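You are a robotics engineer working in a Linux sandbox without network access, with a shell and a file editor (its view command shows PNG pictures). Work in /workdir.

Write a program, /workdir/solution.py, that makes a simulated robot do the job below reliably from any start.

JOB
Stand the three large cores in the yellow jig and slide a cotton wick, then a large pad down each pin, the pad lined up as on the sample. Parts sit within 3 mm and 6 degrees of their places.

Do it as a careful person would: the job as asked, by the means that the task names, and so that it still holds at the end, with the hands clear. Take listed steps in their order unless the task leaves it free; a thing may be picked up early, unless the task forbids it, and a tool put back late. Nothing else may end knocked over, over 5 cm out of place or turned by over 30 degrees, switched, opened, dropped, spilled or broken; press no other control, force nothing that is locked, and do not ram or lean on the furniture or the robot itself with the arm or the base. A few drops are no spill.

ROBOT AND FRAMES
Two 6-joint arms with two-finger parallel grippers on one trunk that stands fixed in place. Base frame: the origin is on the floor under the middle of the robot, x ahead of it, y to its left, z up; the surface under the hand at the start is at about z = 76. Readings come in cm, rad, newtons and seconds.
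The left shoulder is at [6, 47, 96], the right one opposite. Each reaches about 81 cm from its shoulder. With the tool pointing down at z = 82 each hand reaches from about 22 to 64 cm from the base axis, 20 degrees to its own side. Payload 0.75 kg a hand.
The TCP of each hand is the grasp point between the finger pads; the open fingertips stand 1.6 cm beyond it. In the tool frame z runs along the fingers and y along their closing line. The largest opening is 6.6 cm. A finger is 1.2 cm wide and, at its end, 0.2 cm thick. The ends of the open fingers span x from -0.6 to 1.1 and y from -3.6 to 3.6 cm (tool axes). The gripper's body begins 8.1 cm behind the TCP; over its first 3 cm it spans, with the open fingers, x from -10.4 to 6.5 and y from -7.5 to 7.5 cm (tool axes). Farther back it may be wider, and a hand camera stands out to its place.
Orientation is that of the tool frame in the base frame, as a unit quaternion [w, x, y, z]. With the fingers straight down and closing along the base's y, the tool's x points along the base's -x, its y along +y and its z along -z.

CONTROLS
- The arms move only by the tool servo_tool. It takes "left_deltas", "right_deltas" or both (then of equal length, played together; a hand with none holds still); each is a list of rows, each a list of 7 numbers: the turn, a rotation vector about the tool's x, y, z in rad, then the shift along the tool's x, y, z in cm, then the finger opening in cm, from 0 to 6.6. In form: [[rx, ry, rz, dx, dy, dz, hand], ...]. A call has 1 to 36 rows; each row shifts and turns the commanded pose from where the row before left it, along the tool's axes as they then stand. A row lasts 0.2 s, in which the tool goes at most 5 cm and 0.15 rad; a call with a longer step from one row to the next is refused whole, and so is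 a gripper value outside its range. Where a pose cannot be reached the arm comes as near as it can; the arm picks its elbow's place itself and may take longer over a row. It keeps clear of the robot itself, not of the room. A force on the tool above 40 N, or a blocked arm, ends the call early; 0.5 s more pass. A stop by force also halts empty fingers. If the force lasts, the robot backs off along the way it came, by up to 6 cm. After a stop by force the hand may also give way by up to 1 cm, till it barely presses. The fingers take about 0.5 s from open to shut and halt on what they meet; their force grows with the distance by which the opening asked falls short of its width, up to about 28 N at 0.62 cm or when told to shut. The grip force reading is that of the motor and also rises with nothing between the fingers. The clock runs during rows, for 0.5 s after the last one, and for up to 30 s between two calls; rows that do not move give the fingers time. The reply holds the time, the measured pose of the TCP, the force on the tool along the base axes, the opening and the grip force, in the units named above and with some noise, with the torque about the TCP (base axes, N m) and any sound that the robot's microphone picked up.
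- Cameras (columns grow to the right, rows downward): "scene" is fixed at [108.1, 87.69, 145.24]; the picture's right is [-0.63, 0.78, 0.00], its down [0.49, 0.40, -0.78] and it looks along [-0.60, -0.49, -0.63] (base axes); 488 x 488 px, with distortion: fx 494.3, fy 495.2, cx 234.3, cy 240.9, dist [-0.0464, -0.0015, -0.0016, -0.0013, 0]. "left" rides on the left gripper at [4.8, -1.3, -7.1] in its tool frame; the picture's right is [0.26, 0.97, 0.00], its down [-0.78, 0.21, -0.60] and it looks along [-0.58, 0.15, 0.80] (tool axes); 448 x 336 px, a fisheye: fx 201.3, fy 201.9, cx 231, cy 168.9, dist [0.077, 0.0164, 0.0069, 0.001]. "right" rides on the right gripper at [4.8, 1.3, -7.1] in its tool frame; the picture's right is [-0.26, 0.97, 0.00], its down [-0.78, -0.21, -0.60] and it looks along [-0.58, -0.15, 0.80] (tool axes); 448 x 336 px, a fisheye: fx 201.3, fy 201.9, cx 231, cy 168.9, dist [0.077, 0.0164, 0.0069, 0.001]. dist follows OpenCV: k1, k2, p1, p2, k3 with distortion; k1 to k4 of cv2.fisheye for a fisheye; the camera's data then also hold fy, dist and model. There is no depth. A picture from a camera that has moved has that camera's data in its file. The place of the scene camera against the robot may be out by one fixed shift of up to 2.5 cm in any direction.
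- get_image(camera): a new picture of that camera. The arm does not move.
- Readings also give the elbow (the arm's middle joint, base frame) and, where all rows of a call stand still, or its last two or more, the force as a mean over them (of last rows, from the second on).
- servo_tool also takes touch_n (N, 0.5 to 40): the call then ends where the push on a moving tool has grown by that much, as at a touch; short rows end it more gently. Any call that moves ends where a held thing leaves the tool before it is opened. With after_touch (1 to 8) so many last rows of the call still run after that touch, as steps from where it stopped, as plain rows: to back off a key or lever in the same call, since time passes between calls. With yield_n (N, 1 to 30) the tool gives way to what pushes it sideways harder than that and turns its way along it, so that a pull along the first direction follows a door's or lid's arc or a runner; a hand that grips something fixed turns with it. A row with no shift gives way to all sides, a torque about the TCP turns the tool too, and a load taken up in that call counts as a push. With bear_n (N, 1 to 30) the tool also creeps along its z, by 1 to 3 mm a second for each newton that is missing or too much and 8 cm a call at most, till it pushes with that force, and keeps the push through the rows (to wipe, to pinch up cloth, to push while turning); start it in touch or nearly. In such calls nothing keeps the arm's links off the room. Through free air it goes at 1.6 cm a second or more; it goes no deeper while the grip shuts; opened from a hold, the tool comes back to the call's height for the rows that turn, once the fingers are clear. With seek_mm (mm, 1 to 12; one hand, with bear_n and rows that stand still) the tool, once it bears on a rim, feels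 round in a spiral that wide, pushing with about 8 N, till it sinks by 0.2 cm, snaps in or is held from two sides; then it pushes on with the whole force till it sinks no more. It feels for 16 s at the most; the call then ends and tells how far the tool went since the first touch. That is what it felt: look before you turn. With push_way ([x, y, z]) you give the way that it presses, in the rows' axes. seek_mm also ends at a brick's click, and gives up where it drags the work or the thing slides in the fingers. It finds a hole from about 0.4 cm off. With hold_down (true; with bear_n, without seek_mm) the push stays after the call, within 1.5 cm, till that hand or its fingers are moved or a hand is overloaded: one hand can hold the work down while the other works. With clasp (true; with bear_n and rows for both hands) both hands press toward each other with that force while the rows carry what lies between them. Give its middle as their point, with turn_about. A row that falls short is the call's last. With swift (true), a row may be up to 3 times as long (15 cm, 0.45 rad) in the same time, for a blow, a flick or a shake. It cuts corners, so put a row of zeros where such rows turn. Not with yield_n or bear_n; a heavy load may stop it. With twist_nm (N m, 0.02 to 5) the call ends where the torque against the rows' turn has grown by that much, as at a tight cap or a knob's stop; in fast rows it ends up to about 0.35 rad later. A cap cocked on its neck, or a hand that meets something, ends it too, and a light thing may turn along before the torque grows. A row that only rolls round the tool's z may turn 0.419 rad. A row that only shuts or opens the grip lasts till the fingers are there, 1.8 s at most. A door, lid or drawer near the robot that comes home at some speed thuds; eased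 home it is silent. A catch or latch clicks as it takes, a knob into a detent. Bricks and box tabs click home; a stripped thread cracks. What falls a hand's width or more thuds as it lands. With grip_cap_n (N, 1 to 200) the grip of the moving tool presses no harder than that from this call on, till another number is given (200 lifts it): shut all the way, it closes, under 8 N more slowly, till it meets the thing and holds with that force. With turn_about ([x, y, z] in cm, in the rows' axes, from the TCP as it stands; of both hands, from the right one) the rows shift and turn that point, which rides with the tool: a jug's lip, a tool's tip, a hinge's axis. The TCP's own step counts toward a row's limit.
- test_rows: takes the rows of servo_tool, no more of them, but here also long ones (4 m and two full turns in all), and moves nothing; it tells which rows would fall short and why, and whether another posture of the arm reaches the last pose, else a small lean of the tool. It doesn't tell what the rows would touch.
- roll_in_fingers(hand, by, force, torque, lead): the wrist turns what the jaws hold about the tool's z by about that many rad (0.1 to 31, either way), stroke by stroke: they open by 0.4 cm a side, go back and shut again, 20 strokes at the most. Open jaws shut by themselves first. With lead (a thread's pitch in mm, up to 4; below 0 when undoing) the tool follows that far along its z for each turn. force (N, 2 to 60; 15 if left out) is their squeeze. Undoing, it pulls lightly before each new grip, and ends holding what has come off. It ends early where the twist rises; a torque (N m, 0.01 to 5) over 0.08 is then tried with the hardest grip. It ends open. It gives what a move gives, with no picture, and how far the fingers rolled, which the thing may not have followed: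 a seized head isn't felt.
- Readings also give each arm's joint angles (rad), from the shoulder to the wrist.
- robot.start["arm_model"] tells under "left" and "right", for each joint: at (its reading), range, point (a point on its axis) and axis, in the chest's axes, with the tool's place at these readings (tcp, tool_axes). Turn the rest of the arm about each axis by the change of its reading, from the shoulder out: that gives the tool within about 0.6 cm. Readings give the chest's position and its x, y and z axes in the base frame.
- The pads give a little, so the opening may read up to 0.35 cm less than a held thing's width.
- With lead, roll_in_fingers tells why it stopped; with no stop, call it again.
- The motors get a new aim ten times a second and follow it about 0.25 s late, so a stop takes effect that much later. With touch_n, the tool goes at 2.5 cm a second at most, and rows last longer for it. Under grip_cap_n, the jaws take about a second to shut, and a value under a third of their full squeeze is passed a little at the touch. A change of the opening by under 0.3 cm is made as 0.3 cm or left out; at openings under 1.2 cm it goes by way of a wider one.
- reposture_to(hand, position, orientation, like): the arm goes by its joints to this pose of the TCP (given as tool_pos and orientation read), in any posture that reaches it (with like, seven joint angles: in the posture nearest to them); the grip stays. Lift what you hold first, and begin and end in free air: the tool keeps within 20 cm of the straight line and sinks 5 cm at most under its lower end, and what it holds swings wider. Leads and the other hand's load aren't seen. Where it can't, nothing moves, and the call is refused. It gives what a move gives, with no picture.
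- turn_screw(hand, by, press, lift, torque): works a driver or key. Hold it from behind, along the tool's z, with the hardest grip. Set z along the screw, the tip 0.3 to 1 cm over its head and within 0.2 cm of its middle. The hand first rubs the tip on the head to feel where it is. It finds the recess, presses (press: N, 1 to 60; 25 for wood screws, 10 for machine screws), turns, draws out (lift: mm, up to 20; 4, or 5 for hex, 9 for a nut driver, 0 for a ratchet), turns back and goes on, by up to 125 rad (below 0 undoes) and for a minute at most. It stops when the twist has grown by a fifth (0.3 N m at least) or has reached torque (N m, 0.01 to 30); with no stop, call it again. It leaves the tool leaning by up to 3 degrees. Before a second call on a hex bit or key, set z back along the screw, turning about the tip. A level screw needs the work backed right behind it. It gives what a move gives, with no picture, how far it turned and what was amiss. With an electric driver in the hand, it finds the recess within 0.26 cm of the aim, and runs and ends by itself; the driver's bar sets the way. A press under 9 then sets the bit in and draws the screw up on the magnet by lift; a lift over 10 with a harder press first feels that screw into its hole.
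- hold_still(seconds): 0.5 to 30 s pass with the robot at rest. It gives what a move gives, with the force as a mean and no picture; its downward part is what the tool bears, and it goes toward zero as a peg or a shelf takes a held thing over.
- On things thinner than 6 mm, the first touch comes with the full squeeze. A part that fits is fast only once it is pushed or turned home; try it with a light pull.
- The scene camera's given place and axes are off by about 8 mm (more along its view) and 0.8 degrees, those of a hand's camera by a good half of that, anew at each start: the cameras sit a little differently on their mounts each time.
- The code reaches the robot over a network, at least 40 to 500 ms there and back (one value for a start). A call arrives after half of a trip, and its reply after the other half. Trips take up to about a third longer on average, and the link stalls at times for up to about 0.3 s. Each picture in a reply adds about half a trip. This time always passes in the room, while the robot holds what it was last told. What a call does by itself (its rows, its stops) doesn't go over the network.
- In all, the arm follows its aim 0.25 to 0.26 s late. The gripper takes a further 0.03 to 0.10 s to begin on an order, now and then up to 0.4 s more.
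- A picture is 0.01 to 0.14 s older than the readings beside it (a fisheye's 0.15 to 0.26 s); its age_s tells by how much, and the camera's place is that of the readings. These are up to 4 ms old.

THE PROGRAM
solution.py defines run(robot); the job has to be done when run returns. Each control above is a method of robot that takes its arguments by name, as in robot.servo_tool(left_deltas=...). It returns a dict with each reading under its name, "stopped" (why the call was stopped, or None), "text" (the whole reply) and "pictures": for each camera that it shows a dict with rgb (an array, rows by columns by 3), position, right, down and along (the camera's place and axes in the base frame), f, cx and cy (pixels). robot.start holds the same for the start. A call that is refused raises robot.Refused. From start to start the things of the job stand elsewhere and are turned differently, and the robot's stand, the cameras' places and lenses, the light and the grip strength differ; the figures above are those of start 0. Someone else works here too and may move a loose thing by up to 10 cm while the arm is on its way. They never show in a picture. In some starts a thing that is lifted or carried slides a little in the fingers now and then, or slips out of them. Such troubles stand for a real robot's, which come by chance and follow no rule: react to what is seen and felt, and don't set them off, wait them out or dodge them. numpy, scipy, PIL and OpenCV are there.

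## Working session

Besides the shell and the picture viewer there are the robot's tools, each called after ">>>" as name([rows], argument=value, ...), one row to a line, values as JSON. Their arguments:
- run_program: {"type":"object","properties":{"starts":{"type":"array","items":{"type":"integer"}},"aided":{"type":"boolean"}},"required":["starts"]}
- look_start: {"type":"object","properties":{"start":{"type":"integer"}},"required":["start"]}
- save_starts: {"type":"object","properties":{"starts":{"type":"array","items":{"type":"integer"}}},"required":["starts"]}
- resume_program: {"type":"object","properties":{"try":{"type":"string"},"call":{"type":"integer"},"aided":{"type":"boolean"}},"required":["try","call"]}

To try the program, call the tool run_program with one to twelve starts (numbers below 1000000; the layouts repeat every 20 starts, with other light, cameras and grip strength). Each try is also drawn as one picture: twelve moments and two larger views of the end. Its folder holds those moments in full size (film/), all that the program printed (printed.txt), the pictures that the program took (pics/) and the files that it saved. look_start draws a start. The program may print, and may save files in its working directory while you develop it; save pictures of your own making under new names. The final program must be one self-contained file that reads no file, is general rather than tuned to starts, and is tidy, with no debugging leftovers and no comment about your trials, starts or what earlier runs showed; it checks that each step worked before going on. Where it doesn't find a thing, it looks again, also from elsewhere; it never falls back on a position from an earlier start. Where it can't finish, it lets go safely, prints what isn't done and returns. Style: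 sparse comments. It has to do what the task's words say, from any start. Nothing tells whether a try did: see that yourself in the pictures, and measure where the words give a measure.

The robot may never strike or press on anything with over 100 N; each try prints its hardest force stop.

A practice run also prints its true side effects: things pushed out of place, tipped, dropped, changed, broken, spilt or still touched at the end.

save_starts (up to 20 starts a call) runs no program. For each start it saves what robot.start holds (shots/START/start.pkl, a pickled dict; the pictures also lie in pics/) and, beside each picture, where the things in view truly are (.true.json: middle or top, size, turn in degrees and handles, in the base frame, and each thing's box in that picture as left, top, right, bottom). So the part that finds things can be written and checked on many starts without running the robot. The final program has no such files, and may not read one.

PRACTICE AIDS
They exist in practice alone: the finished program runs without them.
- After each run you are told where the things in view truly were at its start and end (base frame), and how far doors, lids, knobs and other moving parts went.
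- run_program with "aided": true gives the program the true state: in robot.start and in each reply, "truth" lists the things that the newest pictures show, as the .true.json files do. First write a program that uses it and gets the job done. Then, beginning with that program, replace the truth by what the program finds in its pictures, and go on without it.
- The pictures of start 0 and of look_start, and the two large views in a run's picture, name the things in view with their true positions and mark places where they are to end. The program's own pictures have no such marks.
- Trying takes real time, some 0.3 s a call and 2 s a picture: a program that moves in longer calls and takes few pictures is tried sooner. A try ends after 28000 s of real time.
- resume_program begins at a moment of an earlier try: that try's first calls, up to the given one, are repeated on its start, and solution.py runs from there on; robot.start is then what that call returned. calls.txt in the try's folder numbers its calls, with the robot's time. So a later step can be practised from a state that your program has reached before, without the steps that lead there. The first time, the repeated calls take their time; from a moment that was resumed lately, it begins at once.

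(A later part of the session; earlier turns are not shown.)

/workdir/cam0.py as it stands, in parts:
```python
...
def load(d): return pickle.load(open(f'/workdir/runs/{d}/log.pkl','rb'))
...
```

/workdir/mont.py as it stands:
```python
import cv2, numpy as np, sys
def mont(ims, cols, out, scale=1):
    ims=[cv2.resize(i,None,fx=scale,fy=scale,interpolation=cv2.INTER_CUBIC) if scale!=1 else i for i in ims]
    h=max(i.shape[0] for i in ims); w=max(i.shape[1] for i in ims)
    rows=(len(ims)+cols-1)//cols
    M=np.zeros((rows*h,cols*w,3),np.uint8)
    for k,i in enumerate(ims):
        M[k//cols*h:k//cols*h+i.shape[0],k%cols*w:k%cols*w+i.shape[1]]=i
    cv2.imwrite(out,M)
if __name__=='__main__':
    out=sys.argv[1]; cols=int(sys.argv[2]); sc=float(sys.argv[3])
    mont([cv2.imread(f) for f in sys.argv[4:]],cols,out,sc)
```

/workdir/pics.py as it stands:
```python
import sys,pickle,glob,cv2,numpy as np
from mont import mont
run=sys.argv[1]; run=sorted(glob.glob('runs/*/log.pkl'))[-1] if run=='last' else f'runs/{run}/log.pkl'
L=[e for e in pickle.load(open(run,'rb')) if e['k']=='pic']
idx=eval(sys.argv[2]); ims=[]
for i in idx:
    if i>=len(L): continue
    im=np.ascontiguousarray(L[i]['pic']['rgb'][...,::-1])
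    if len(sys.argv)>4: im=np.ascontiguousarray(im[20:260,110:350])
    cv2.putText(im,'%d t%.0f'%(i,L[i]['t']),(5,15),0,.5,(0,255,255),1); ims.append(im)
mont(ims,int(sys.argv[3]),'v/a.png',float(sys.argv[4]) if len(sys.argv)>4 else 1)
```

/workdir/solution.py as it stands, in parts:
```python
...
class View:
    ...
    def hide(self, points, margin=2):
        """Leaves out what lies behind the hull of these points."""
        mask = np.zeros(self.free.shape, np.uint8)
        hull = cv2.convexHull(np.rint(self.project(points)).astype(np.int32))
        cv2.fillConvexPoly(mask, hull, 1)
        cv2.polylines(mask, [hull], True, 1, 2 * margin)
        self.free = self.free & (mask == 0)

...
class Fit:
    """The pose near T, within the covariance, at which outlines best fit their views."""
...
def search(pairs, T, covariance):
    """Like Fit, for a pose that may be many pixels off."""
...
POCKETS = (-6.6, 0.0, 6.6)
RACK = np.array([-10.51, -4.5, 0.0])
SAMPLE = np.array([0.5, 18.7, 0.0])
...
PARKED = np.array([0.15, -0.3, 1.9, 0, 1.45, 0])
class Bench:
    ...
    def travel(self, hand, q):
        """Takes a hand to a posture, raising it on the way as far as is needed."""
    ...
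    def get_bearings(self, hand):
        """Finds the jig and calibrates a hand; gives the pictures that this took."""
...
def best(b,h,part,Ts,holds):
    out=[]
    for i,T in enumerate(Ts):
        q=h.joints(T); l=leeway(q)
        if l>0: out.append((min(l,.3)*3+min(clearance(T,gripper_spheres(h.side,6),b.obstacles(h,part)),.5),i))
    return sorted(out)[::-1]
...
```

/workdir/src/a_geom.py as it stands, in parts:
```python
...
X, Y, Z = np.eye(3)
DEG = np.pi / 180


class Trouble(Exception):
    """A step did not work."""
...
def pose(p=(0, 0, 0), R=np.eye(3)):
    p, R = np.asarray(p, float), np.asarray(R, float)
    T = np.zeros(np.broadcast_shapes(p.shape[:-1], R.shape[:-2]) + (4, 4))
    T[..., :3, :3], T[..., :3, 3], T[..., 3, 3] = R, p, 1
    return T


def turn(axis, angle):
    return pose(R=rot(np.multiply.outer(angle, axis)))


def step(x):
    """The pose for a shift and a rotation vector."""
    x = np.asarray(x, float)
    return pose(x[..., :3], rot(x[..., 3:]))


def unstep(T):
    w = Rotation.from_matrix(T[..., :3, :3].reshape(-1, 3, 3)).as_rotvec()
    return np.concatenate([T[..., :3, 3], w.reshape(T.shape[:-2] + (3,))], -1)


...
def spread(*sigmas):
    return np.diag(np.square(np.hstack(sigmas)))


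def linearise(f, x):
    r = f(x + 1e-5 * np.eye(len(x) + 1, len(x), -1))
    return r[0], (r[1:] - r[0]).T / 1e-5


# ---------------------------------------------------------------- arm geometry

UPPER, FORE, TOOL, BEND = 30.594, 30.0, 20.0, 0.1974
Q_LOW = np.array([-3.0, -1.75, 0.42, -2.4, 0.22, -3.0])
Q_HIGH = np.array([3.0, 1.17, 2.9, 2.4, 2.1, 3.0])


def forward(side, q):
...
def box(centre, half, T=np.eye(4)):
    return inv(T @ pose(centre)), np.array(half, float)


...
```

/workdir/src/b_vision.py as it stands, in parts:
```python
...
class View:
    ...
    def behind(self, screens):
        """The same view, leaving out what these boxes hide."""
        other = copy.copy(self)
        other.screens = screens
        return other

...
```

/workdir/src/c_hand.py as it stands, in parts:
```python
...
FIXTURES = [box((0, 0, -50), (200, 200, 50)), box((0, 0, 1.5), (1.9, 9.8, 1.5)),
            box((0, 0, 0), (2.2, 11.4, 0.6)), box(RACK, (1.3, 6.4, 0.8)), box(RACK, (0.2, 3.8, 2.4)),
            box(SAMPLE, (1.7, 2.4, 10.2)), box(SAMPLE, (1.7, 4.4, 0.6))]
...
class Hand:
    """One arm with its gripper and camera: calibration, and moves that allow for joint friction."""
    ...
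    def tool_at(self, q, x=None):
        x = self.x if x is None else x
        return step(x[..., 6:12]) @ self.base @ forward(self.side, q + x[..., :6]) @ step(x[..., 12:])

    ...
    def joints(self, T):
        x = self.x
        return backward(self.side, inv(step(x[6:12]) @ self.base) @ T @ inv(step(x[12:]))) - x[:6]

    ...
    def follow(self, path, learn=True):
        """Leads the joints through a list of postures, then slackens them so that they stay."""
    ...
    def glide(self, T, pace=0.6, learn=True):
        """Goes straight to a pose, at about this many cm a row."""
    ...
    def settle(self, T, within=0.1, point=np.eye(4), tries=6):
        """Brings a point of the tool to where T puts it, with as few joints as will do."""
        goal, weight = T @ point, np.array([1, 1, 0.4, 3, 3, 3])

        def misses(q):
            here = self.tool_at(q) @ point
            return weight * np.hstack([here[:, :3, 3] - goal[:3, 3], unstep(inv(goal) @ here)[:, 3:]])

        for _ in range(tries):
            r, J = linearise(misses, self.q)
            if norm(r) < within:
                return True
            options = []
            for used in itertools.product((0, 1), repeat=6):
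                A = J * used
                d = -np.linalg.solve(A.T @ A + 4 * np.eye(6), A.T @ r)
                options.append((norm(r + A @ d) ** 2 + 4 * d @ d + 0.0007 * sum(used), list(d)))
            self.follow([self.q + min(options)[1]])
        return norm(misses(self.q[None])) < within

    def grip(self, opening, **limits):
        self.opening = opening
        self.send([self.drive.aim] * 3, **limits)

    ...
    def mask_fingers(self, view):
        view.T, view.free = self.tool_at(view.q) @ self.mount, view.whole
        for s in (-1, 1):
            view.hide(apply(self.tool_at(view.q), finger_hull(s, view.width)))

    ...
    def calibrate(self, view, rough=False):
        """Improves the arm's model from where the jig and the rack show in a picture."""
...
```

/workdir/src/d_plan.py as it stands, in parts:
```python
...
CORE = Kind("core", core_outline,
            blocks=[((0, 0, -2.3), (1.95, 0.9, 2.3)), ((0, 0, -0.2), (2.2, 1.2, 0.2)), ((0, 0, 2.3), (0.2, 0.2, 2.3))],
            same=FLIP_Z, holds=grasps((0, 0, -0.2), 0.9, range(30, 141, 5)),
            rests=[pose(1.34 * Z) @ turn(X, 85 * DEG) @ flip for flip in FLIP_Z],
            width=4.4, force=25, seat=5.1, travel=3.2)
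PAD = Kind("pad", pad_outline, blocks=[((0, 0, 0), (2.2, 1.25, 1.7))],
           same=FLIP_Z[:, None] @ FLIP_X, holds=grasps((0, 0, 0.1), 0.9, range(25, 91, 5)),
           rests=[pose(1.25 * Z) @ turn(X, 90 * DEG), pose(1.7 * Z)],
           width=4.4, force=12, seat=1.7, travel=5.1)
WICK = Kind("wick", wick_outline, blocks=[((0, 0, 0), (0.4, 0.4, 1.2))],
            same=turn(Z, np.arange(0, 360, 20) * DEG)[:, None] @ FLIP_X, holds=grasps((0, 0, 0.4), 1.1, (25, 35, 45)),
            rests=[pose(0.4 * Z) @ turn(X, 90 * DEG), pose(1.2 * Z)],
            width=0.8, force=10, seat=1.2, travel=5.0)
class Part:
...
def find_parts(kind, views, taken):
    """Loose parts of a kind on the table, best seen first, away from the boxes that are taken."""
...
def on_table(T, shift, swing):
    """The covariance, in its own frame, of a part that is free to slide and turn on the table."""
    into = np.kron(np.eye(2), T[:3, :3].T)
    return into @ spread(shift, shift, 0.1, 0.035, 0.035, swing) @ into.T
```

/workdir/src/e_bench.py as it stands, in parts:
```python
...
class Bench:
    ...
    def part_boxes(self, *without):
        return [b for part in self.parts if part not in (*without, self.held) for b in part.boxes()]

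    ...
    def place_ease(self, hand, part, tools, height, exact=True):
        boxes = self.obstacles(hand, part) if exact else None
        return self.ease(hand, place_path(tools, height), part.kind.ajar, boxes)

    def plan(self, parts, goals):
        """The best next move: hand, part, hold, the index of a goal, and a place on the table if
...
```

View /workdir/start0/pics/000_scene.png

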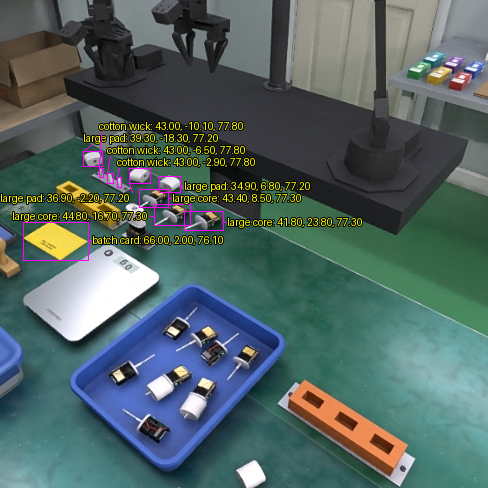

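```bash
cd /workdir && export OMP_NUM_THREADS=1 && cat o1.txt; python3 - <<'E'
import pickle,numpy as np
L=pickle.load(open('layouts.pkl','rb'))
for s in (range(20)):
    jig,cs,ps=L[s]
    print(s,np.round(jig,1),'C',[(round(x-jig[0],1),round(y-jig[1],1),round(a)) for x,y,a in cs],'P',[(round(x-jig[0],1),round(y-jig[1],1),round(a)) for x,y,a in ps])
E
python3 -c "
import json
d=json.load(open('/workdir/shots/0/pics/'+sorted(__import__('os').listdir('/workdir/shots/0/pics'))[-1]))
print(d)" | head -c 3000; ls shots/0/pics
```

```text
0 L70d0.4/0.6 (l95d1.0 -10,9) R50t0.6/1.0 (l95t1.0 -10,9) R55d0.5/0.6 | R25d1.0/1.0 R35d1.0/1.0 L25d0.9/0.9 | R70d1.0/0.9 L125d1.0/0.9 R45t0.7/0.7 | 7s
2 (r85d0.9 -7,-15) R45t1.0/1.0 (l90d1.0 -13,15) R55d1.0/1.0 (l85d1.0 -13,15) R55d1.0/1.0 | R25d1.0/1.0 R25t1.0/1.0 R25t1.0/1.0 | R55d1.0/1.0 R40t0.9/1.0 R60d0.8/0.9 | 9s
4 L60d0.6/0.6 (l95d1.0 -16,12) R50d0.8/1.0 FAIL | L25d1.0/1.0 R25d1.0/1.0 R25d1.0/1.0 | R60d1.0/1.0 R65t0.7/0.4 FAIL | 10s
6 (l70t1.0 -10,9) R55t0.9/0.8 (l85t1.0 -16,12) R55d0.9/1.0 (l90d1.0 -4,30) L35t1.0/1.0 | L25t1.0/1.0 L25d1.0/1.0 R25d1.0/1.0 | R50t1.0/1.0 R60d0.9/0.9 R50t0.7/0.6 | 10s
8 L45t1.0/0.9 L55t0.8/0.6 (l95d1.0 -16,12) R55d0.9/1.0 | L25t1.0/1.0 L25d1.0/1.0 R25d1.0/1.0 | R40t1.0/1.0 R40t1.0/1.0 R130d0.9/0.6 | 6s
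10 L60d0.5/0.9 (l95d1.0 -16,9) R55d1.0/1.0 (l90d0.8 -13,9) R45t0.9/0.8 | L25d1.0/1.0 R25d1.0/1.0 R25d1.0/1.0 | R60d1.0/1.0 FAIL | 13s
12 L55d0.9/1.0 (l85t1.0 -16,12) R55d0.9/1.0 (l95d1.0 -16,12) R55d0.9/1.0 | L25t1.0/1.0 L25d1.0/1.0 R25d1.0/1.0 | R45t1.0/1.0 R50t1.0/1.0 R130d0.9/0.6 | 8s
14 L55d1.0/1.0 L55t0.8/0.7 (l85d1.0 -16,6) R50t0.9/0.9 | L25d1.0/1.0 L25d1.0/1.0 R25d1.0/1.0 | R40t1.0/1.0 R50t0.5/0.5 (r100d1.0 -16,-3) L95t0.9/0.8 | 9s
16 L55t0.5/0.6 (l95d1.0 -16,12) R55d0.9/1.0 (l85d1.0 -1,30) L40t1.0/1.0 | L25t1.0/1.0 L25d1.0/1.0 R25d1.0/1.0 | R45t1.0/1.0 (r105d0.4 -4,-15) R55d1.0/1.0 (r105t1.0 -10,6) L40t0.9/1.0 | 15s
18 (l75d1.0 -10,9) R55t0.9/0.8 (l85t1.0 -16,12) R55d0.9/1.0 (l65t1.0 -10,27) L50t1.0/1.0 | L25t1.0/1.0 L25d1.0/1.0 R25d1.0/1.0 | R140d1.0/1.0 (r80t0.7 2,-18) R40t1.0/1.0 FAIL | 18s
0 [53.5 -2. ] C [(np.float64(-11.7), np.float64(25.8), 79), (np.float64(-8.7), np.float64(18.7), 91), (np.float64(-10.1), np.float64(10.5), 95)] P [(np.float64(-16.6), np.float64(-0.2), 14), (np.float64(-14.2), np.float64(-16.3), -23), (np.float64(-18.6), np.float64(8.8), 95)]
1 [48.5 -2. ] C [(np.float64(-0.3), np.float64(29.3), 113), (np.float64(-12.4), np.float64(17.8), 93), (np.float64(-12.2), np.float64(10.3), 89)] P [(np.float64(-11.2), np.float64(4.4), 16), (np.float64(10.9), np.float64(-17.2), 100), (np.float64(-7.2), np.float64(-22.0), 1)]
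2 [ 43.5 -12. ] C [(np.float64(-8.1), np.float64(29.0), 73), (np.float64(-11.9), np.float64(19.3), 86), (np.float64(-9.3), np.float64(10.8), 99)] P [(np.float64(-11.6), np.float64(4.1), -154), (np.float64(7.6), np.float64(-16.0), -40), (np.float64(-16.4), np.float64(-16.9), 51)]
3 [48.5 -2. ] C [(np.float64(-5.4), np.float64(31.3), 83), (np.float64(-10.3), np.float64(20.5), 79), (np.float64(-8.4), np.float64(11.0), 80)] P [(np.float64(-5.6), np.float64(-17.4), 56), (np.float64(-2.3), np.float64(-24.2), 76), (np.float64(-11.5), np.float64(-25.9), -14)]
4 [48.5 -2. ] C [(np.float64(-13.4), np.float64(24.2), 91), (np.float64(-9.2), np.float64(17.3), 83), (np.float64(-9.5), np.float64(5.3), 79)] P [(np.float64(7.1), np.float64(-17.3), -63), (np.float64(-11.1), np.float64(-21.6), 97), (np.float64(-2.7), np.float64(-12.8), 79)]
5 [43.5  8. ] C [(np.float64(-6.9), np.float64(31.4), 116), (np.float64(-12.5), np.float64(18.1), 80), (np.float64(-9.4), np.float64(9.8), 76)] P [(np.float64(-15.9), np.float64(-15.7), 76), (np.float64(-15.9), np.float64(-25.2), 121), (np.float64(-5.3), np.float64(-21.5), 177)]
6 [43.5 -2. ] C [(np.float64(-4.9), np.float64(28.3), 87), (np.float64(-12.6), np.float64(20.3), 76), (np.float64(-10.9), np.float64(8.8), 84)] P [(np.float64(-7.8), np.float64(-20.3), 74), (np.float64(-16.1), np.float64(1.0), 69), (np.float64(14.8), np.float64(-19.8), -92)]
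7 [48.5 -7. ] C [(np.float64(-11.9), np.float64(26.1), 116), (np.float64(-13.7), np.float64(16.9), 79), (np.float64(-9.9), np.float64(7.6), 95)] P [(np.float64(-16.7), np.float64(0.6), -147), (np.float64(-6.9), np.float64(-14.2), 33), (np.float64(1.5), np.float64(-13.9), 2)]
8 [43.5 -2. ] C [(np.float64(-2.8), np.float64(29.7), 116), (np.float64(-10.7), np.float64(18.4), 69), (np.float64(-14.0), np.float64(7.4), 89)] P [(np.float64(7.7), np.float64(-25.6), 1), (np.float64(-7.5), np.float64(-21.7), 19), (np.float64(5.6), np.float64(-18.2), -156)]
9 [48.5  3. ] C [(np.float64(-0.1), np.float64(28.5), 126), (np.float64(-7.6), np.float64(19.1), 85), (np.float64(-10.9), np.float64(4.1), 99)] P [(np.float64(-11.2), np.float64(-23.3), 35), (np.float64(-7.9), np.float64(-16.2), -39), (np.float64(1.4), np.float64(-16.7), -91)]
10 [48.5 -2. ] C [(np.float64(-2.5), np.float64(29.7), 82), (np.float64(-10.7), np.float64(21.4), 70), (np.float64(-10.9), np.float64(7.7), 102)] P [(np.float64(-9.3), np.float64(-15.9), 68), (np.float64(9.8), np.float64(-13.2), -143), (np.float64(-5.0), np.float64(-1.3), -164)]
11 [48.5  3. ] C [(np.float64(-2.2), np.float64(31.0), 87), (np.float64(-9.8), np.float64(22.2), 62), (np.float64(-13.9), np.float64(12.5), 83)] P [(np.float64(-5.9), np.float64(-14.3), -177), (np.float64(-5.2), np.float64(-20.7), 106), (np.float64(-16.2), np.float64(-5.0), -69)]
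12 [43.5 -2. ] C [(np.float64(-8.2), np.float64(29.1), 97), (np.float64(-9.9), np.float64(22.1), 91), (np.float64(-10.1), np.float64(6.4), 95)] P [(np.float64(-15.8), np.float64(-17.4), 15), (np.float64(-5.1), np.float64(-22.2), -157), (np.float64(7.0), np.float64(-20.2), 51)]
13 [43.5  3. ] C [(np.float64(-9.2), np.float64(29.7), 105), (np.float64(-14.0), np.float64(19.4), 82), (np.float64(-13.9), np.float64(10.2), 99)] P [(np.float64(6.8), np.float64(-15.0), 175), (np.float64(-10.7), np.float64(-23.6), 158), (np.float64(-16.0), np.float64(2.4), -139)]
14 [48.5  3. ] C [(np.float64(-2.7), np.float64(29.7), 108), (np.float64(-13.6), np.float64(19.8), 98), (np.float64(-10.9), np.float64(7.4), 108)] P [(np.float64(-9.8), np.float64(-22.5), 25), (np.float64(-15.6), np.float64(-15.5), 147), (np.float64(-1.3), np.float64(-19.7), -131)]
15 [53.5  8. ] C [(np.float64(-11.8), np.float64(26.3), 102), (np.float64(-7.7), np.float64(18.6), 85), (np.float64(-9.6), np.float64(9.6), 64)] P [(np.float64(-16.3), np.float64(-12.3), -36), (np.float64(7.1), np.float64(-15.9), -105), (np.float64(1.5), np.float64(-19.6), -96)]
16 [43.5 -2. ] C [(np.float64(-2.2), np.float64(30.3), 72), (np.float64(-8.6), np.float64(17.4), 100), (np.float64(-11.3), np.float64(6.6), 92)] P [(np.float64(-14.4), np.float64(-18.0), -61), (np.float64(8.7), np.float64(-18.2), 0), (np.float64(-4.8), np.float64(-7.9), 128)]
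17 [53.5  3. ] C [(np.float64(-0.4), np.float64(27.9), 75), (np.float64(-13.0), np.float64(21.2), 76), (np.float64(-9.7), np.float64(11.1), 73)] P [(np.float64(-15.3), np.float64(-16.8), -60), (np.float64(-11.7), np.float64(-27.9), 110), (np.float64(-8.1), np.float64(-20.7), 101)]
18 [43.5 -2. ] C [(np.float64(-8.8), np.float64(25.7), 94), (np.float64(-12.6), np.float64(18.0), 101), (np.float64(-11.1), np.float64(7.3), 80)] P [(np.float64(8.4), np.float64(-13.0), 25), (np.float64(-4.5), np.float64(-2.8), -162), (np.float64(-5.6), np.float64(-18.1), -166)]
19 [53.5  3. ] C [(np.float64(-3.3), np.float64(31.6), 107), (np.float64(-13.3), np.float64(21.0), 107), (np.float64(-9.7), np.float64(11.3), 74)] P [(np.float64(-6.7), np.float64(0.4), -93), (np.float64(-6.3), np.float64(-20.7), 179), (np.float64(-15.8), np.float64(-21.1), 107)]
{'time_s': 0.0, 'things': [{'name': 'large core', 'centre': [41.8, 23.8, 77.3], 'size': [4.5, 2.5, 9.3], 'yaw': 79.0, 'tilt': 85, 'foot_top_z': [75.7, 78.9], 'box': [184, 211, 223, 230]}, {'name': 'cotton wick', 'centre': [43.0, -2.9, 77.8], 'size': [0.8, 0.8, 2.4], 'yaw': -90.0, 'tilt': 0, 'foot_top_z': [76.6, 79.0], 'box': [117, 177, 121, 187]}, {'name': 'large pad', 'centre': [36.9, -2.2, 77.2], 'size': [4.4, 2.5, 3.4], 'yaw': 14.0, 'tilt': 90, 'foot_top_z': [76.0, 78.5], 'box': [129, 168, 150, 183]}, {'name': 'large core', 'centre': [44.8, 16.7, 77.3], 'size': [4.5, 2.5, 9.3], 'yaw': 91.0, 'tilt': 85, 'foot_top_z': [75.7, 78.9], 'box': [154, 204, 190, 225]}, {'name': 'cotton wick', 'centre': [43.0, -6.5, 77.8], 'size': [0.8, 0.8, 2.4], 'yaw': -90.0, 'tilt': 0, 'foot_top_z': [76.6, 79.0], 'box': [107, 173, 113, 183]}, {'name': 'large pad', 'centre': [39.3, -18.3, 77.2], 'size': [4.4, 2.5, 3.4], 'yaw': -23.0, 'tilt': 90, 'foot_top_z': [76.0,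 78.5], 'box': [83, 151, 102, 166]}, {'name': 'large core', 'centre': [43.4, 8.5, 77.3], 'size': [4.5, 2.5, 9.3], 'yaw': 95.0, 'tilt': 85, 'foot_top_z': [75.7, 78.9], 'box': [139, 189, 168, 207]}, {'name': 'cotton wick', 'centre': [43.0, -10.1, 77.8], 'size': [0.8, 0.8, 2.4], 'yaw': -90.0, 'tilt': 0, 'foot_top_z': [76.6, 79.0], 'box': [99, 168, 103, 177]}, {'name': 'large pad', 'centre': [34.9, 6.8, 77.2], 'size': [4.4, 2.5, 3.4], 'yaw': 95.0, 'tilt': 90, 'foot_top_z': [76.0, 78.5], 'box': [159, 176, 180, 192]}, {'name': 'batch card', 'centre': [66.0, 2.0, 76.1], 'size': [12.7, 7.6, 0.2], 'yaw': -86.0, 'tilt': 0, 'foot_top_z': [75.9, 76.3], 'box': [23, 222, 88, 260]}]}
000_left.json
000_left.png
000_left.true.json
000_right.json
000_right.png
000_right.true.json
000_scene.json
000_scene.png
000_scene.true.json
```

```bash
cd /workdir && python3 - <<'E'
import re
p='src/c_hand.py'; s=open(p).read()
s=s.replace("""            self.follow([self.q + min(options)[1]])
""","""            d = np.array(min(options)[1])
            count = int(np.abs(d).max() / 0.012) + 1
            self.follow(self.q + d * np.arange(1, count + 1)[:, None] / count)
""")
s=s.replace("""            if norm(r) < within:
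                return True
""","""            log('  settle', r.round(2))  #D
            if not within < norm(r) < 2:
                return norm(r) <= within
""")
open(p,'w').write(s)
p='src/a_geom.py'; s=open(p).read()
s=s.replace("""    return r[0], (r[1:] - r[0]).T / 1e-5

""","""    return r[0], (r[1:] - r[0]).T / 1e-5


def free_in(frame, T, *sigmas):
    \"\"\"The covariance, in its own frame, of a pose that may shift and turn so much in another.\"\"\"
    A = inv(T) @ frame
    J = linearise(lambda d: unstep(A @ step(d) @ inv(A)), np.zeros(6))[1]
    return J @ spread(*sigmas) @ J.T

""")
s=s.replace("DEG = np.pi / 180\n","DEG = np.pi / 180\ndef log(*a): pass  #D\n")
open(p,'w').write(s)
p='src/d_plan.py'; s=open(p).read()
s=s.replace("""    into = np.kron(np.eye(2), T[:3, :3].T)
    return into @ spread(shift, shift, 0.1, 0.035, 0.035, swing) @ into.T
""","""    return free_in(pose(T[:3, 3]), T, shift, shift, 0.1, 0.035, 0.035, swing)
""")
open(p,'w').write(s)
E
cat > src/f_job.py <<'E'

# ---------------------------------------------------------------- the job

SCREENS = [FIXTURES[1], box(SAMPLE + 5 * Z, (1.2, 2.2, 3.5))]
SEATS = [pose((0, y, CORE.seat)) @ turn(Z, 90 * DEG) for y in POCKETS]


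class Job(Bench):
    def __init__(self, robot):
        super().__init__(robot)
        self.stacks = [{} for _ in POCKETS]
        self.gripped = None

    # ------------------------------------------------------------ seeing

    def picture(self, hand):
        view = hand.picture()
        view.held = self.held and (self.held, hand.tool @ self.in_hand)
        return view

    def screened(self, view, part=None):
        """A view without what the other parts and the fixtures hide."""
        boxes = self.part_boxes(part) + (SCREENS if part else SCREENS[1:])
        if getattr(view, "held", None) and view.held[0] is not part:
            boxes += Part(view.held[0].kind, view.held[1]).boxes(0.1)
        return view.behind(boxes)

    def locate(self, part, views, covariance, T=None, rough=True):
        pairs = [(self.screened(view, part), part.kind.outline) for view in views]
        T = part.T if T is None else T
        fit = search(pairs, T, covariance) if rough else Fit(pairs, T, covariance, (3, 2, 2))
        log('  locate', part.kind.name, [v.n for v in views], 'sup %.2f n %d' % (fit.support, fit.count), 'moved', delta(T, fit.T), 'true', against(part.kind, fit.T, views[-1]))  #D
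        note(what='fit', kind=part.kind.name, views=[v.n for v in views], Ts=[v.T for v in views], T=fit.T, prior=T, screens=[v.screens for v, _ in pairs])  #D
        return fit

    def recalibrate(self, hand, view):
        fit = hand.calibrate(self.screened(view))
        before = view.T  #D
        hand.mask_fingers(view)
        log('  recal', fit and round(fit.support, 2), delta(before, view.T))  #D

    def survey(self, views):
        self.parts = [Part(WICK, pose(RACK + (0, k * 3.6, 1.8))) for k in (-1, 0, 1)]
        for kind in (CORE, PAD):
            found = find_parts(kind, [view.behind(SCREENS) for view in views], FIXTURES[1:] + self.part_boxes())
            log(kind.name, [(round(m, 2), T[:2, 3].round(1), against(kind, T, views[0])) for m, T in found])  #D
            self.parts += [Part(kind, T) for _, T in found[:3]]

    def track(self, hand, view):
        """Finds how the held part sits in the fingers now."""
        part, tool = self.held, hand.tool_at(view.q)
        T = tool @ self.gripped
        pinch = tool @ pose((0.3, 0, 1))
        steady = self.locate(part, [view], free_in(pinch, T, 0.05, 0.03, 0.05, 0.015, 0.03, 0.015), T, rough=False)
        if steady.support < 0.85:
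            slid = self.locate(part, [view], free_in(pinch, T, 0.4, 0.04, 0.4, 0.06, 0.2, 0.06), T)
            if slid.support > steady.support + 0.08:
                steady, self.gripped = slid, inv(tool) @ slid.T
        if steady.support < 0.5:
            raise Trouble(f"the {part.kind.name} is not in the fingers")
        self.in_hand = inv(tool) @ steady.T
        view.held = (part, steady.T)

    # ------------------------------------------------------------ handling

    def take(self, hand, part, hold):
        kind, views, start = part.kind, [], part.T
        hand.opening = kind.wide
        self.travel(hand, hand.joints(part.T @ hold @ pose(-7 * Z)))
        doubt = on_table(start, *((0.12, 0.01) if kind is WICK else (0.5, 0.12)))
        for back in (3, 0):
            views.append(self.picture(hand))
            fit = self.locate(part, views, doubt, start)
            if fit.support < 0.55:
                raise Trouble(f"a {kind.name} is not where it was")
            part.T = fit.T
            hand.glide(part.T @ hold @ pose(-back * Z), 0.6 + 0.2 * back)
        hand.settle(part.T @ hold, 0.12)
        part.T = self.locate(part, views + [self.picture(hand)], doubt, rough=False).T
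        centred = inv(hand.tool) @ part.T
        hand.grip(0, grip_cap_n=kind.force)
        log('  grip', hand.width, hand.reply[hand.name + '_finger_force'], hand.force)  #D
        if abs(hand.width - kind.width + 0.1) > 0.4:
            raise Trouble(f"the fingers did not close on the {kind.name}")
        self.held = part
        self.in_hand = self.gripped = pose(-centred[1, 3] * Y) @ centred
        hand.glide(pose(3.5 * Z) @ hand.tool, 0.5)
        self.track(hand, self.picture(hand))

    def tool_for(self, T, height=0.0):
        return pose(height * Z) @ T @ inv(self.in_hand)

    def release(self, hand):
        part, self.held = self.held, None
        part.T = hand.tool @ self.in_hand
        hand.grip(part.kind.ajar)
        hand.glide(hand.tool @ pose(-4 * Z), 0.8)
        return part

    def lay_down(self, hand, place):
        self.travel(hand, hand.joints(self.tool_for(place, 2.5)))
        self.track(hand, self.picture(hand))
        hand.glide(self.tool_for(place, 0.7))
        hand.glide(self.tool_for(place, -0.05), 0.3, learn=False)
        part = self.release(hand)
        part.T = self.locate(part, [self.picture(hand)], on_table(place, 0.4, 0.12), place).T

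    def facing(self, hand, goal):
        """Of the like ways for the held part to sit at a goal, the one that suits the arm best."""
        kind = self.held.kind
        goals = goal @ kind.same
        ease = self.place_ease(hand, self.held, goals @ inv(self.in_hand), kind.travel)
        if ease.max() < 0:
            raise Trouble(f"the {kind.name} cannot be placed as it is held")
        return goals[ease.argmax()]

    def stand(self, hand, seat):
        goal = self.facing(hand, seat)
        self.travel(hand, hand.joints(self.tool_for(goal, CORE.travel + 0.5)))
        view = self.picture(hand)
        self.track(hand, view)
        self.recalibrate(hand, view)
        hand.glide(self.tool_for(goal, 2.8), 0.4)
        hand.settle(self.tool_for(goal, 2.8), 0.07, self.in_hand @ pose(-4.6 * Z))
        self.track(hand, self.picture(hand))  #D
        for height in (1.7, -0.2):
            hand.glide(self.tool_for(goal, height), 0.3, learn=False)
            log('  down', height, delta(goal, hand.tool @ self.in_hand), hand.force)  #D
            self.track(hand, self.picture(hand))
        part = self.release(hand)
        part.T = self.locate(part, [self.picture(hand)], spread([0.1] * 3, [0.03] * 3), goal).T

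    def thread(self, hand, core):
        kind = self.held.kind
        goal = self.facing(hand, core.T @ pose(kind.seat * Z))
        on_core, views = inv(core.T) @ goal, []
        for side in (-1, 1):
            over = self.tool_for(goal, kind.travel + 0.3)
            aside = pose(side * (1.5 if kind is WICK else 3) * over[:3, 1]) @ over
            if views:
                hand.glide(aside, 0.8)
            else:
                self.travel(hand, hand.joints(aside))
            views.append(self.picture(hand))
            self.track(hand, views[-1])
        core.T = self.locate(core, views, spread([0.1] * 3, [0.02] * 3)).T
        goal = core.T @ on_core
        along = lambda height: core.T @ pose(height * Z) @ on_core @ inv(self.in_hand)
        end = self.in_hand @ inv(on_core)
        hand.glide(along(kind.travel), 0.5)
        hand.settle(along(kind.travel), 0.05, end)
        self.track(hand, self.picture(hand))
        for height in (4.0, 2.7, 1.5, -0.2):
            hand.glide(along(height), 0.3, learn=False)
            log('  down', height, delta(core.T, hand.tool @ end), hand.force)  #D
            self.track(hand, self.picture(hand))
        part = self.release(hand)
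        part.T = self.locate(part, [self.picture(hand)], spread([0.1] * 3, [0.03] * 3), goal).T

    def move_one(self, kind):
        stacks = [(stack, seat) for stack, seat in zip(self.stacks, SEATS) if kind not in stack]
        goals = [seat if kind is CORE else stack[CORE].T @ pose(kind.seat * Z) for stack, seat in stacks]
        parts = [part for part in self.parts if part.kind is kind and not part.placed]
        hand, part, hold, index, stopover = self.plan(parts, goals)
        log('MOVE', kind.name, hand.name, part.T[:2, 3].round(1), describe(hold), goals[index][1, 3].round(1), None if stopover is None else stopover[:2, 3].round(0))  #D
        self.take(hand, part, hold)
        if stopover is not None:
            return self.lay_down(hand, stopover)
        stack, seat = stacks[index]
        if kind is CORE:
            self.stand(hand, seat)
        else:
            self.thread(hand, stack[CORE])
        stack[kind], part.placed = part, True

    def work(self):
        self.survey([view for hand in self.hands for view in self.get_bearings(hand)])
        for kind in (CORE, WICK, PAD):
            while not all(kind in stack for stack in self.stacks):
                checkpoint(self)  #D
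                self.move_one(kind)
        for hand in self.hands:
            self.travel(hand, PARKED)


def run(robot):
    Job(robot).work()
E
cat > dbg.py <<'E'


import pickle, time, traceback
np.set_printoptions(precision=2, suppress=True, linewidth=170, legacy='1.25')
LOG, NOW, ORIGIN, CALLS, LINES = [], [0], [None], [0], []
_picture, _read = Hand.picture, Hand.read
def log(*a): LINES.append('%.0f ' % NOW[0] + ' '.join(str(x) for x in a))
def note(**k): LOG.append(dict(k='note', t=NOW[0], **k))
def delta(A, B):
    d = unstep(inv(A) @ B); return np.r_[(A[:3, :3] @ d[:3]).round(2), (A[:3, :3] @ d[3:] / DEG).round(1)]
def describe(hold): return '%d%s' % (round(np.degrees(np.arccos(-hold[2, 2]))), 't' if hold[2, 0] > 0 else 'd')
NAMES = {'core': 'large core', 'pad': 'large pad', 'wick': 'cotton wick'}
def against(kind, T, view):
    ts = [t for t in (getattr(view, 'truth', None) or []) if t['name'] == NAMES[kind.name]]
    if not ts or ORIGIN[0] is None: return None
    t = min(ts, key=lambda t: norm(np.array(t['centre']) - ORIGIN[0] - T[:3, 3]))
    return (np.array(t['centre']) - ORIGIN[0] - T[:3, 3]).round(2), t.get('tilt'), round(np.degrees(np.arccos(min(1, abs(T[2, 2]))))), round((t['yaw'] - np.degrees(np.arctan2(T[1, 0], T[0, 0])) + 90) % 180 - 90)
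class Spy:
    def __init__(self, robot): self.robot, self.start, self.Refused = robot, robot.start, robot.Refused
    def __getstate__(self): return {}
    def __getattr__(self, name):
        if name.startswith('__'): raise AttributeError(name)
        def call(**k):
            CALLS[0] += 1; self.last = getattr(self.robot, name)(**k); return self.last
        return call
def picture(self, *a, **k):
    view = _picture(self, *a, **k); r = self.robot.last
    view.truth = r.get('truth'); view.n = sum(e['k'] == 'pic' for e in LOG)
    LOG.append(dict(k='pic', n=view.n, hand=self.name, pic=r['pictures'][self.name], q=view.q, width=view.width, T=view.T, tool=self.tool,
                    x=self.x, base=self.base, mount=self.mount, truth=view.truth, t=NOW[0]))
    return view
def read(self, reply):
    _read(self, reply); NOW[0] = reply['time_s']; self.reply = {k: v for k, v in reply.items() if k != 'pictures'}
    if reply.get('stopped'): log('STOP', reply['stopped'])
    LOG.append(dict(k='read', hand=self.name, q=self.q, reply=self.reply, aim=self.drive.aim if hasattr(self, 'drive') else None))
Hand.picture, Hand.read = picture, read
STATES = {}
def checkpoint(job):
    STATES[CALLS[0]] = dict(hands=[dict({k: v for k, v in h.__dict__.items() if k not in ('robot', 'drive')}, drive=dict(h.drive.__dict__), sightings=list(h.sightings)) for h in job.hands],
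                            parts=[(p.kind.name, p.T, p.placed, next((i for i, s in enumerate(job.stacks) if p in s.values()), None)) for p in job.parts], origin=ORIGIN[0])
    log('CHECKPOINT', CALLS[0], 'cpu %.0f' % time.process_time())
def restore(job, state):
    kinds = {k.name: k for k in (CORE, WICK, PAD)}; job.parts = []; ORIGIN[0] = state['origin']
    for h, s in zip(job.hands, state['hands']):
        s = dict(s); h.drive.__dict__.update(s.pop('drive')); h.__dict__.update(s)
    for name, T, placed, i in state['parts']:
        p = Part(kinds[name], T); p.placed = placed; job.parts.append(p)
        if i is not None: job.stacks[i][p.kind] = p
_run = run
def run(robot):
    w = [t['centre'] for t in robot.start.get('truth') or [] if t['name'] == 'cotton wick']
    if w: ORIGIN[0] = np.array([w[0][0] + 10.5, next(y for y in (-12, -7, -2, 3, 8) if min(abs(w[0][1] + 4.5 - y - k * 3.6) for k in (-1, 0, 1)) < .12), 76])
    try: _run(Spy(robot))
    except Exception: print(traceback.format_exc()[-900:])
    pickle.dump(LOG, open('log.pkl', 'wb')); pickle.dump(STATES, open('states.pkl', 'wb')); open('lines.txt', 'w').write('\n'.join(LINES) + '\n')
E
cat > build.sh <<'E'
#!/bin/bash
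# build.sh [final | extra.py]
cd /workdir
if [ "$1" = final ]; then cat src/[a-y]_*.py | grep -v '  #D$' > solution.py; else cat src/[a-y]_*.py $1 dbg.py > solution.py; fi
python3 -m py_compile solution.py && wc -l solution.py
E
./build.sh
```

```text
1223 solution.py
```

>>> run_program(starts=[8], aided=true)

```text
start 8: the program ran to its end; ended at 223 s after 92 calls; force stops 0; side effects: none; picture: runs/010_start8/film.png
truly, at the start (base frame, cm): large core middle [40.7, 27.7, 77.3], turned 116.0 degrees; cotton wick middle [33.0, -2.9, 77.8], turned -90.0 degrees; large pad middle [51.2, -27.6, 77.2], turned 1.0 degrees; large core middle [32.8, 16.4, 77.3], turned 69.0 degrees; cotton wick middle [33.0, -6.5, 77.8], turned -90.0 degrees; large pad middle [36.0, -23.7, 77.2], turned 19.0 degrees; large core middle [29.5, 5.4, 77.3], turned 89.0 degrees; cotton wick middle [33.0, -10.1, 77.8], turned -90.0 degrees; large pad middle [49.1, -20.2, 77.2], turned -156.0 degrees; bench scale tare button middle [52.4, 16.5, 77.9], slid to -0.0 (shut 0.0, open 0.2); batch card middle [56.0, 2.0, 76.1], turned -86.0 degrees; bench scale middle [61.0, 22.0, 76.9], turned -90.0 degrees; sponge middle [68.0, -24.0, 77.6]; ink pad middle [68.5, -10.0, 76.8], turned -90.0 degrees; vaporiser core middle [55.7, 41.3, 77.2], turned -86.0 degrees; rubber stamp middle [68.0, 2.0, 79.9], turned -90.0 degrees
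truly, at the end (base frame, cm): large core middle [43.5, 4.6, 81.2], turned 89.0 degrees; cotton wick middle [33.0, -2.9, 77.8], turned -90.0 degrees; large pad middle [51.2, -27.6, 77.2], turned 1.0 degrees; large core middle [43.5, -8.6, 81.2], turned 89.0 degrees; cotton wick middle [33.0, -6.5, 77.8], turned -90.0 degrees; large pad middle [36.0, -23.7, 77.2], turned 19.0 degrees; large core middle [29.5, 5.4, 77.3], turned 88.0 degrees; cotton wick middle [33.0, -10.1, 77.8], turned -90.0 degrees; large pad middle [49.1, -20.2, 77.2], turned -156.0 degrees; batch card middle [56.0, 2.0, 76.1], turned -86.0 degrees; ink pad middle [68.5, -10.0, 76.8], turned -90.0 degrees; bench scale tare button middle [52.4, 16.5, 77.9], slid to -0.0 (shut 0.0, open 0.2); rubber stamp middle [68.0, 2.0, 79.9], turned -90.0 degrees; sponge middle [68.0, -24.0, 77.6]; vaporiser core middle [57.5, 45.9, 77.2], turned 78.0 degrees; vaporiser core middle [55.7, 41.3, 77.2], turned -86.0 degrees
truly, parts that move: bench scale tare button slides from 0 (shut) to 2 (open) mm: -0 at the start, -0 to -0 on the way, -0 at the end
Traceback (most recent call last):
  File "solution.py", line 1221, in run
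    try: _run(Spy(robot))
         ~~~~^^^^^^^^^^^^
  File "solution.py", line 1168, in run
    Job(robot).work()
    ~~~~~~~~~~~~~~~^^
  File "solution.py", line 1162, in work
    self.move_one(kind)
    ~~~~~~~~~~~~~^^^^^^
  File "solution.py", line 1145, in move_one
    hand, part, hold, index, stopover = self.plan(parts, goals)
                                        ~~~~~~~~~^^^^^^^^^^^^^^
  File "solution.py", line 920, in plan
    kind = parts[0].kind
           ~~~~~^^^
IndexError: list index out of range
```

```bash
cd /workdir && cat runs/010_start8/lines.txt
```

```text
64 core [(0.95, array([-10.6,  18.4]), (array([-0.06, -0.03, -0.11]), 85, 86, 0)), (0.91, array([-2.7, 29.7]), (array([-0.09,  0.03, -0.09]), 85, 85, 0))]
64 pad [(0.96, array([  7.5, -25.5]), (array([ 0.15, -0.1 , -0.14]), 90, 88, -1)), (0.94, array([ -7.5, -21.7]), (array([-0.05, -0.03, -0.19]), 90, 90, 0)), (0.9, array([  5.5, -18.1]), (array([ 0.13, -0.08, -0.08]), 90, 88, 0))]
64 CHECKPOINT 27 cpu 37
64 MOVE core left [-2.7 29.7] 45t 6.6 None
109   locate core [12] sup 0.95 n 85 moved [ 0.16 -0.08 -0.02 -1.    0.2   0.1 ] true (array([-0.25,  0.11, -0.06]), 85, 85, 0)
111   locate core [12, 13] sup 0.89 n 167 moved [ 0.18 -0.06  0.   -1.    0.9   0.1 ] true (array([-0.27,  0.09, -0.09]), 85, 86, 0)
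114   settle [ 0.07 -0.11 -0.06 -0.02  0.01  0.  ]
116   settle [ 0.02 -0.02 -0.    0.    0.01  0.01]
116   locate core [12, 13, 14] sup 0.83 n 233 moved [-0.1  -0.07 -0.07 -1.   -0.9   0.1 ] true (array([-0.17,  0.15, -0.02]), 85, 86, 0)
118   grip 4.33 22.3 [0.5 0.6 0. ]
120   locate core [15] sup 0.73 n 52 moved [-0.02  0.01  0.01 -0.1   0.    0.8 ] true (array([-0.15,  0.15, -0.03]), 85, 86, 0)
120   locate core [15] sup 0.69 n 52 moved [-0.03 -0.01  0.02 -0.9  -0.1   1.  ] true (array([-0.14,  0.17, -0.04]), 85, 86, 0)
128   locate core [16] sup 0.81 n 52 moved [0.05 0.   0.03 0.   0.9  0.5 ] true (array([0.09, 0.07, 0.11]), 0, 1, 2)
128   locate core [16] sup 0.94 n 50 moved [ 0.03  0.01  0.11 -0.1   0.5   2.2 ] true (array([0.1 , 0.06, 0.03]), 0, 1, 0)
128   recal 0.91 [-0.03  0.01 -0.01 -0.   -0.   -0.  ]
130   settle [-0.06  0.08 -0.09 -0.   -0.01 -0.01]
131   settle [ 0.02  0.01  0.01 -0.01 -0.01 -0.01]
131   locate core [17] sup 0.98 n 50 moved [-0.    0.01  0.    0.   -0.    0.2 ] true (array([ 0.09,  0.  , -0.03]), 1, 0, 0)
134   down 1.7 [-0.06 -0.06  1.71 -0.1   0.1   0.1 ] [-2.2  1.7 -1.4]
134   locate core [18] sup 0.96 n 50 moved [0.   0.01 0.01 0.   0.2  0.1 ] true (array([ 0.06,  0.06, -0.02]), 1, 0, 0)
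136   down -0.2 [-0.04 -0.08  0.13  0.3   0.1  -0.5 ] [-2.8  5.9  0.9]
136   locate core [19] sup 0.96 n 50 moved [-0.01  0.    0.01 -0.1   1.   -0.  ] true (array([ 0.05,  0.08, -0.04]), 0, 1, 0)
141   locate core [20] sup 1.00 n 65 moved [-0.1  -0.03  0.12  0.4   0.5  -0.5 ] true (array([ 0.1 ,  0.03, -0.02]), 0, 1, 0)
141 CHECKPOINT 51 cpu 41
141 MOVE core left [-10.6  18.4] 75t -6.6 [-10.   9.]
148   locate core [21] sup 0.93 n 97 moved [ 0.02  0.03 -0.04 -0.4   0.1  -0.1 ] true (array([-0.08, -0.05, -0.08]), 85, 86, 1)
150   locate core [21, 22] sup 0.89 n 194 moved [ 0.03 -0.    0.01 -0.6   0.1  -0.  ] true (array([-0.09, -0.02, -0.12]), 85, 86, 0)
153   settle [ 0.15  0.09  0.05 -0.01  0.   -0.01]
155   settle [ 0.08 -0.07  0.04 -0.02  0.01  0.  ]
155   locate core [21, 22, 23] sup 0.85 n 283 moved [ 0.02 -0.02  0.03 -0.1   0.   -0.  ] true (array([-0.11, -0.01, -0.16]), 85, 86, 0)
157   grip 4.33 22.1 [ 4.4 -4.  -0.4]
160   locate core [24] sup 0.80 n 74 moved [-0.01  0.03 -0.02  0.5   0.1   0.8 ] true (array([-0.09,  0.03, -0.07]), 85, 86, 1)
160   locate core [24] sup 0.80 n 75 moved [-0.13  0.06 -0.12  1.2   0.3   0.6 ] true (array([ 0.03, -0.  ,  0.04]), 85, 86, 1)
170   locate core [25] sup 0.86 n 74 moved [ 0.02 -0.01 -0.02 -0.4  -0.2   0.7 ] true (array([ 0.04, -0.03, -0.12]), 85, 85, 0)
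178   locate core [26] sup 0.81 n 97 moved [ 0.22  0.04  0.09 -0.5   1.   -0.2 ] true (array([-0.02, -0.04, -0.03]), 84, 84, 0)
178 CHECKPOINT 69 cpu 45
178 MOVE core right [-9.8  9. ] 50t -6.6 None
189   locate core [27] sup 0.87 n 85 moved [-0.13 -0.12  0.08  0.4   0.1   0.2 ] true (array([ 0.11,  0.08, -0.11]), 84, 84, 0)
191   locate core [27, 28] sup 0.83 n 169 moved [-0.19 -0.13  0.11  0.8   0.1   0.2 ] true (array([ 0.16,  0.1 , -0.14]), 84, 84, 0)
194   settle [-0.04  0.    0.   -0.01  0.   -0.01]
194   locate core [27, 28, 29] sup 0.77 n 243 moved [-0.04 -0.02  0.03 -0.   -0.   -0.  ] true (array([ 0.21,  0.12, -0.18]), 84, 84, 0)
196   grip 4.33 21.4 [1.2 0.8 0.1]
199   locate core [30] sup 0.75 n 59 moved [-0.    0.02 -0.01 -0.2  -0.2  -0.6 ] true (array([ 0.09,  0.07, -0.16]), 84, 85, 0)
199   locate core [30] sup 0.77 n 60 moved [ 0.04  0.04 -0.03 -0.4  -0.5  -0.4 ] true (array([ 0.05,  0.05, -0.15]), 84, 85, 0)
207   locate core [31] sup 0.80 n 60 moved [ 0.05 -0.01  0.02  0.1   0.6   0.2 ] true (array([ 0.08, -0.05, -0.15]), 2, 1, 0)
207   locate core [31] sup 0.71 n 59 moved [ 0.06 -0.02 -0.01  1.   -1.1   0.9 ] true (array([ 0.07, -0.04, -0.12]), 2, 1, -1)
207   recal 0.84 [ 0.02 -0.03 -0.    0.   -0.    0.  ]
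210   settle [-0.12  0.01  0.03  0.01 -0.   -0.01]
211   settle [-0.13  0.22  0.    0.02 -0.03  0.01]
213   settle [-0.01  0.03  0.01 -0.   -0.01  0.01]
213   locate core [32] sup 0.82 n 61 moved [ 0.05 -0.01  0.01  0.    0.8   0.1 ] true (array([ 0.01, -0.12, -0.21]), 2, 0, 0)
213   locate core [32] sup 0.83 n 60 moved [ 0.06 -0.01  0.01 -0.1   0.9   0.3 ] true (array([ 0.  , -0.12, -0.2 ]), 2, 0, 0)
215   down 1.7 [ 0.03  0.01  1.72 -0.1  -0.2   0.1 ] [ 1.5  2.1 -2.5]
215   locate core [33] sup 0.53 n 51 moved [ 0.05  0.   -0.   -0.3   0.4   0.2 ] true (array([ 0.08, -0.13, -0.2 ]), 2, 1, 0)
215   locate core [33] sup 0.87 n 55 moved [ 0.07 -0.   -0.01  1.2   2.7   0.8 ] true (array([ 0.05, -0.12, -0.19]), 2, 2, -1)
218   down -0.2 [-0.03  0.12  0.28  0.2  -0.4   0.1 ] [-2.9 -5.9  4. ]
218   locate core [34] sup 0.90 n 51 moved [ 0.01 -0.01 -0.01 -0.1   0.2   0.1 ] true (array([ 0.02, -0.11, -0.17]), 0, 0, -1)
223   locate core [35] sup 0.96 n 67 moved [-0.04  0.07  0.2  -0.2  -0.   -0.5 ] true (array([ 0.04, -0.07, -0.1 ]), 0, 0, -1)
223 CHECKPOINT 92 cpu 50
```

```bash
cd /workdir && export OMP_NUM_THREADS=1 && python3 pics.py last "range(12)" 4 && head -30 runs/010_start8/calls.txt | cut -c1-150; ls runs/010_start8
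```

```text
1 3.1 s servo_tool
2 6.1 s servo_tool
3 6.2 s get_image
4 10.2 s servo_tool
5 10.3 s get_image
6 14.0 s servo_tool
7 14.1 s get_image
8 17.3 s servo_tool
9 17.4 s get_image
10 22.3 s servo_tool
11 22.4 s get_image
12 26.7 s servo_tool
13 26.8 s get_image
14 36.9 s servo_tool
15 37.8 s servo_tool
16 42.1 s servo_tool
17 42.2 s get_image
18 46.9 s servo_tool
19 47.1 s get_image
20 50.9 s servo_tool
21 51.0 s get_image
22 54.1 s servo_tool
23 54.2 s get_image
24 59.8 s servo_tool
25 59.9 s get_image
26 63.6 s servo_tool
27 63.7 s get_image
28 101.5 s servo_tool
29 102.5 s servo_tool
30 108.6 s servo_tool
calls.txt
film
film.png
lines.txt
log.pkl
pics
printed.txt
solution.py
states.pkl
```

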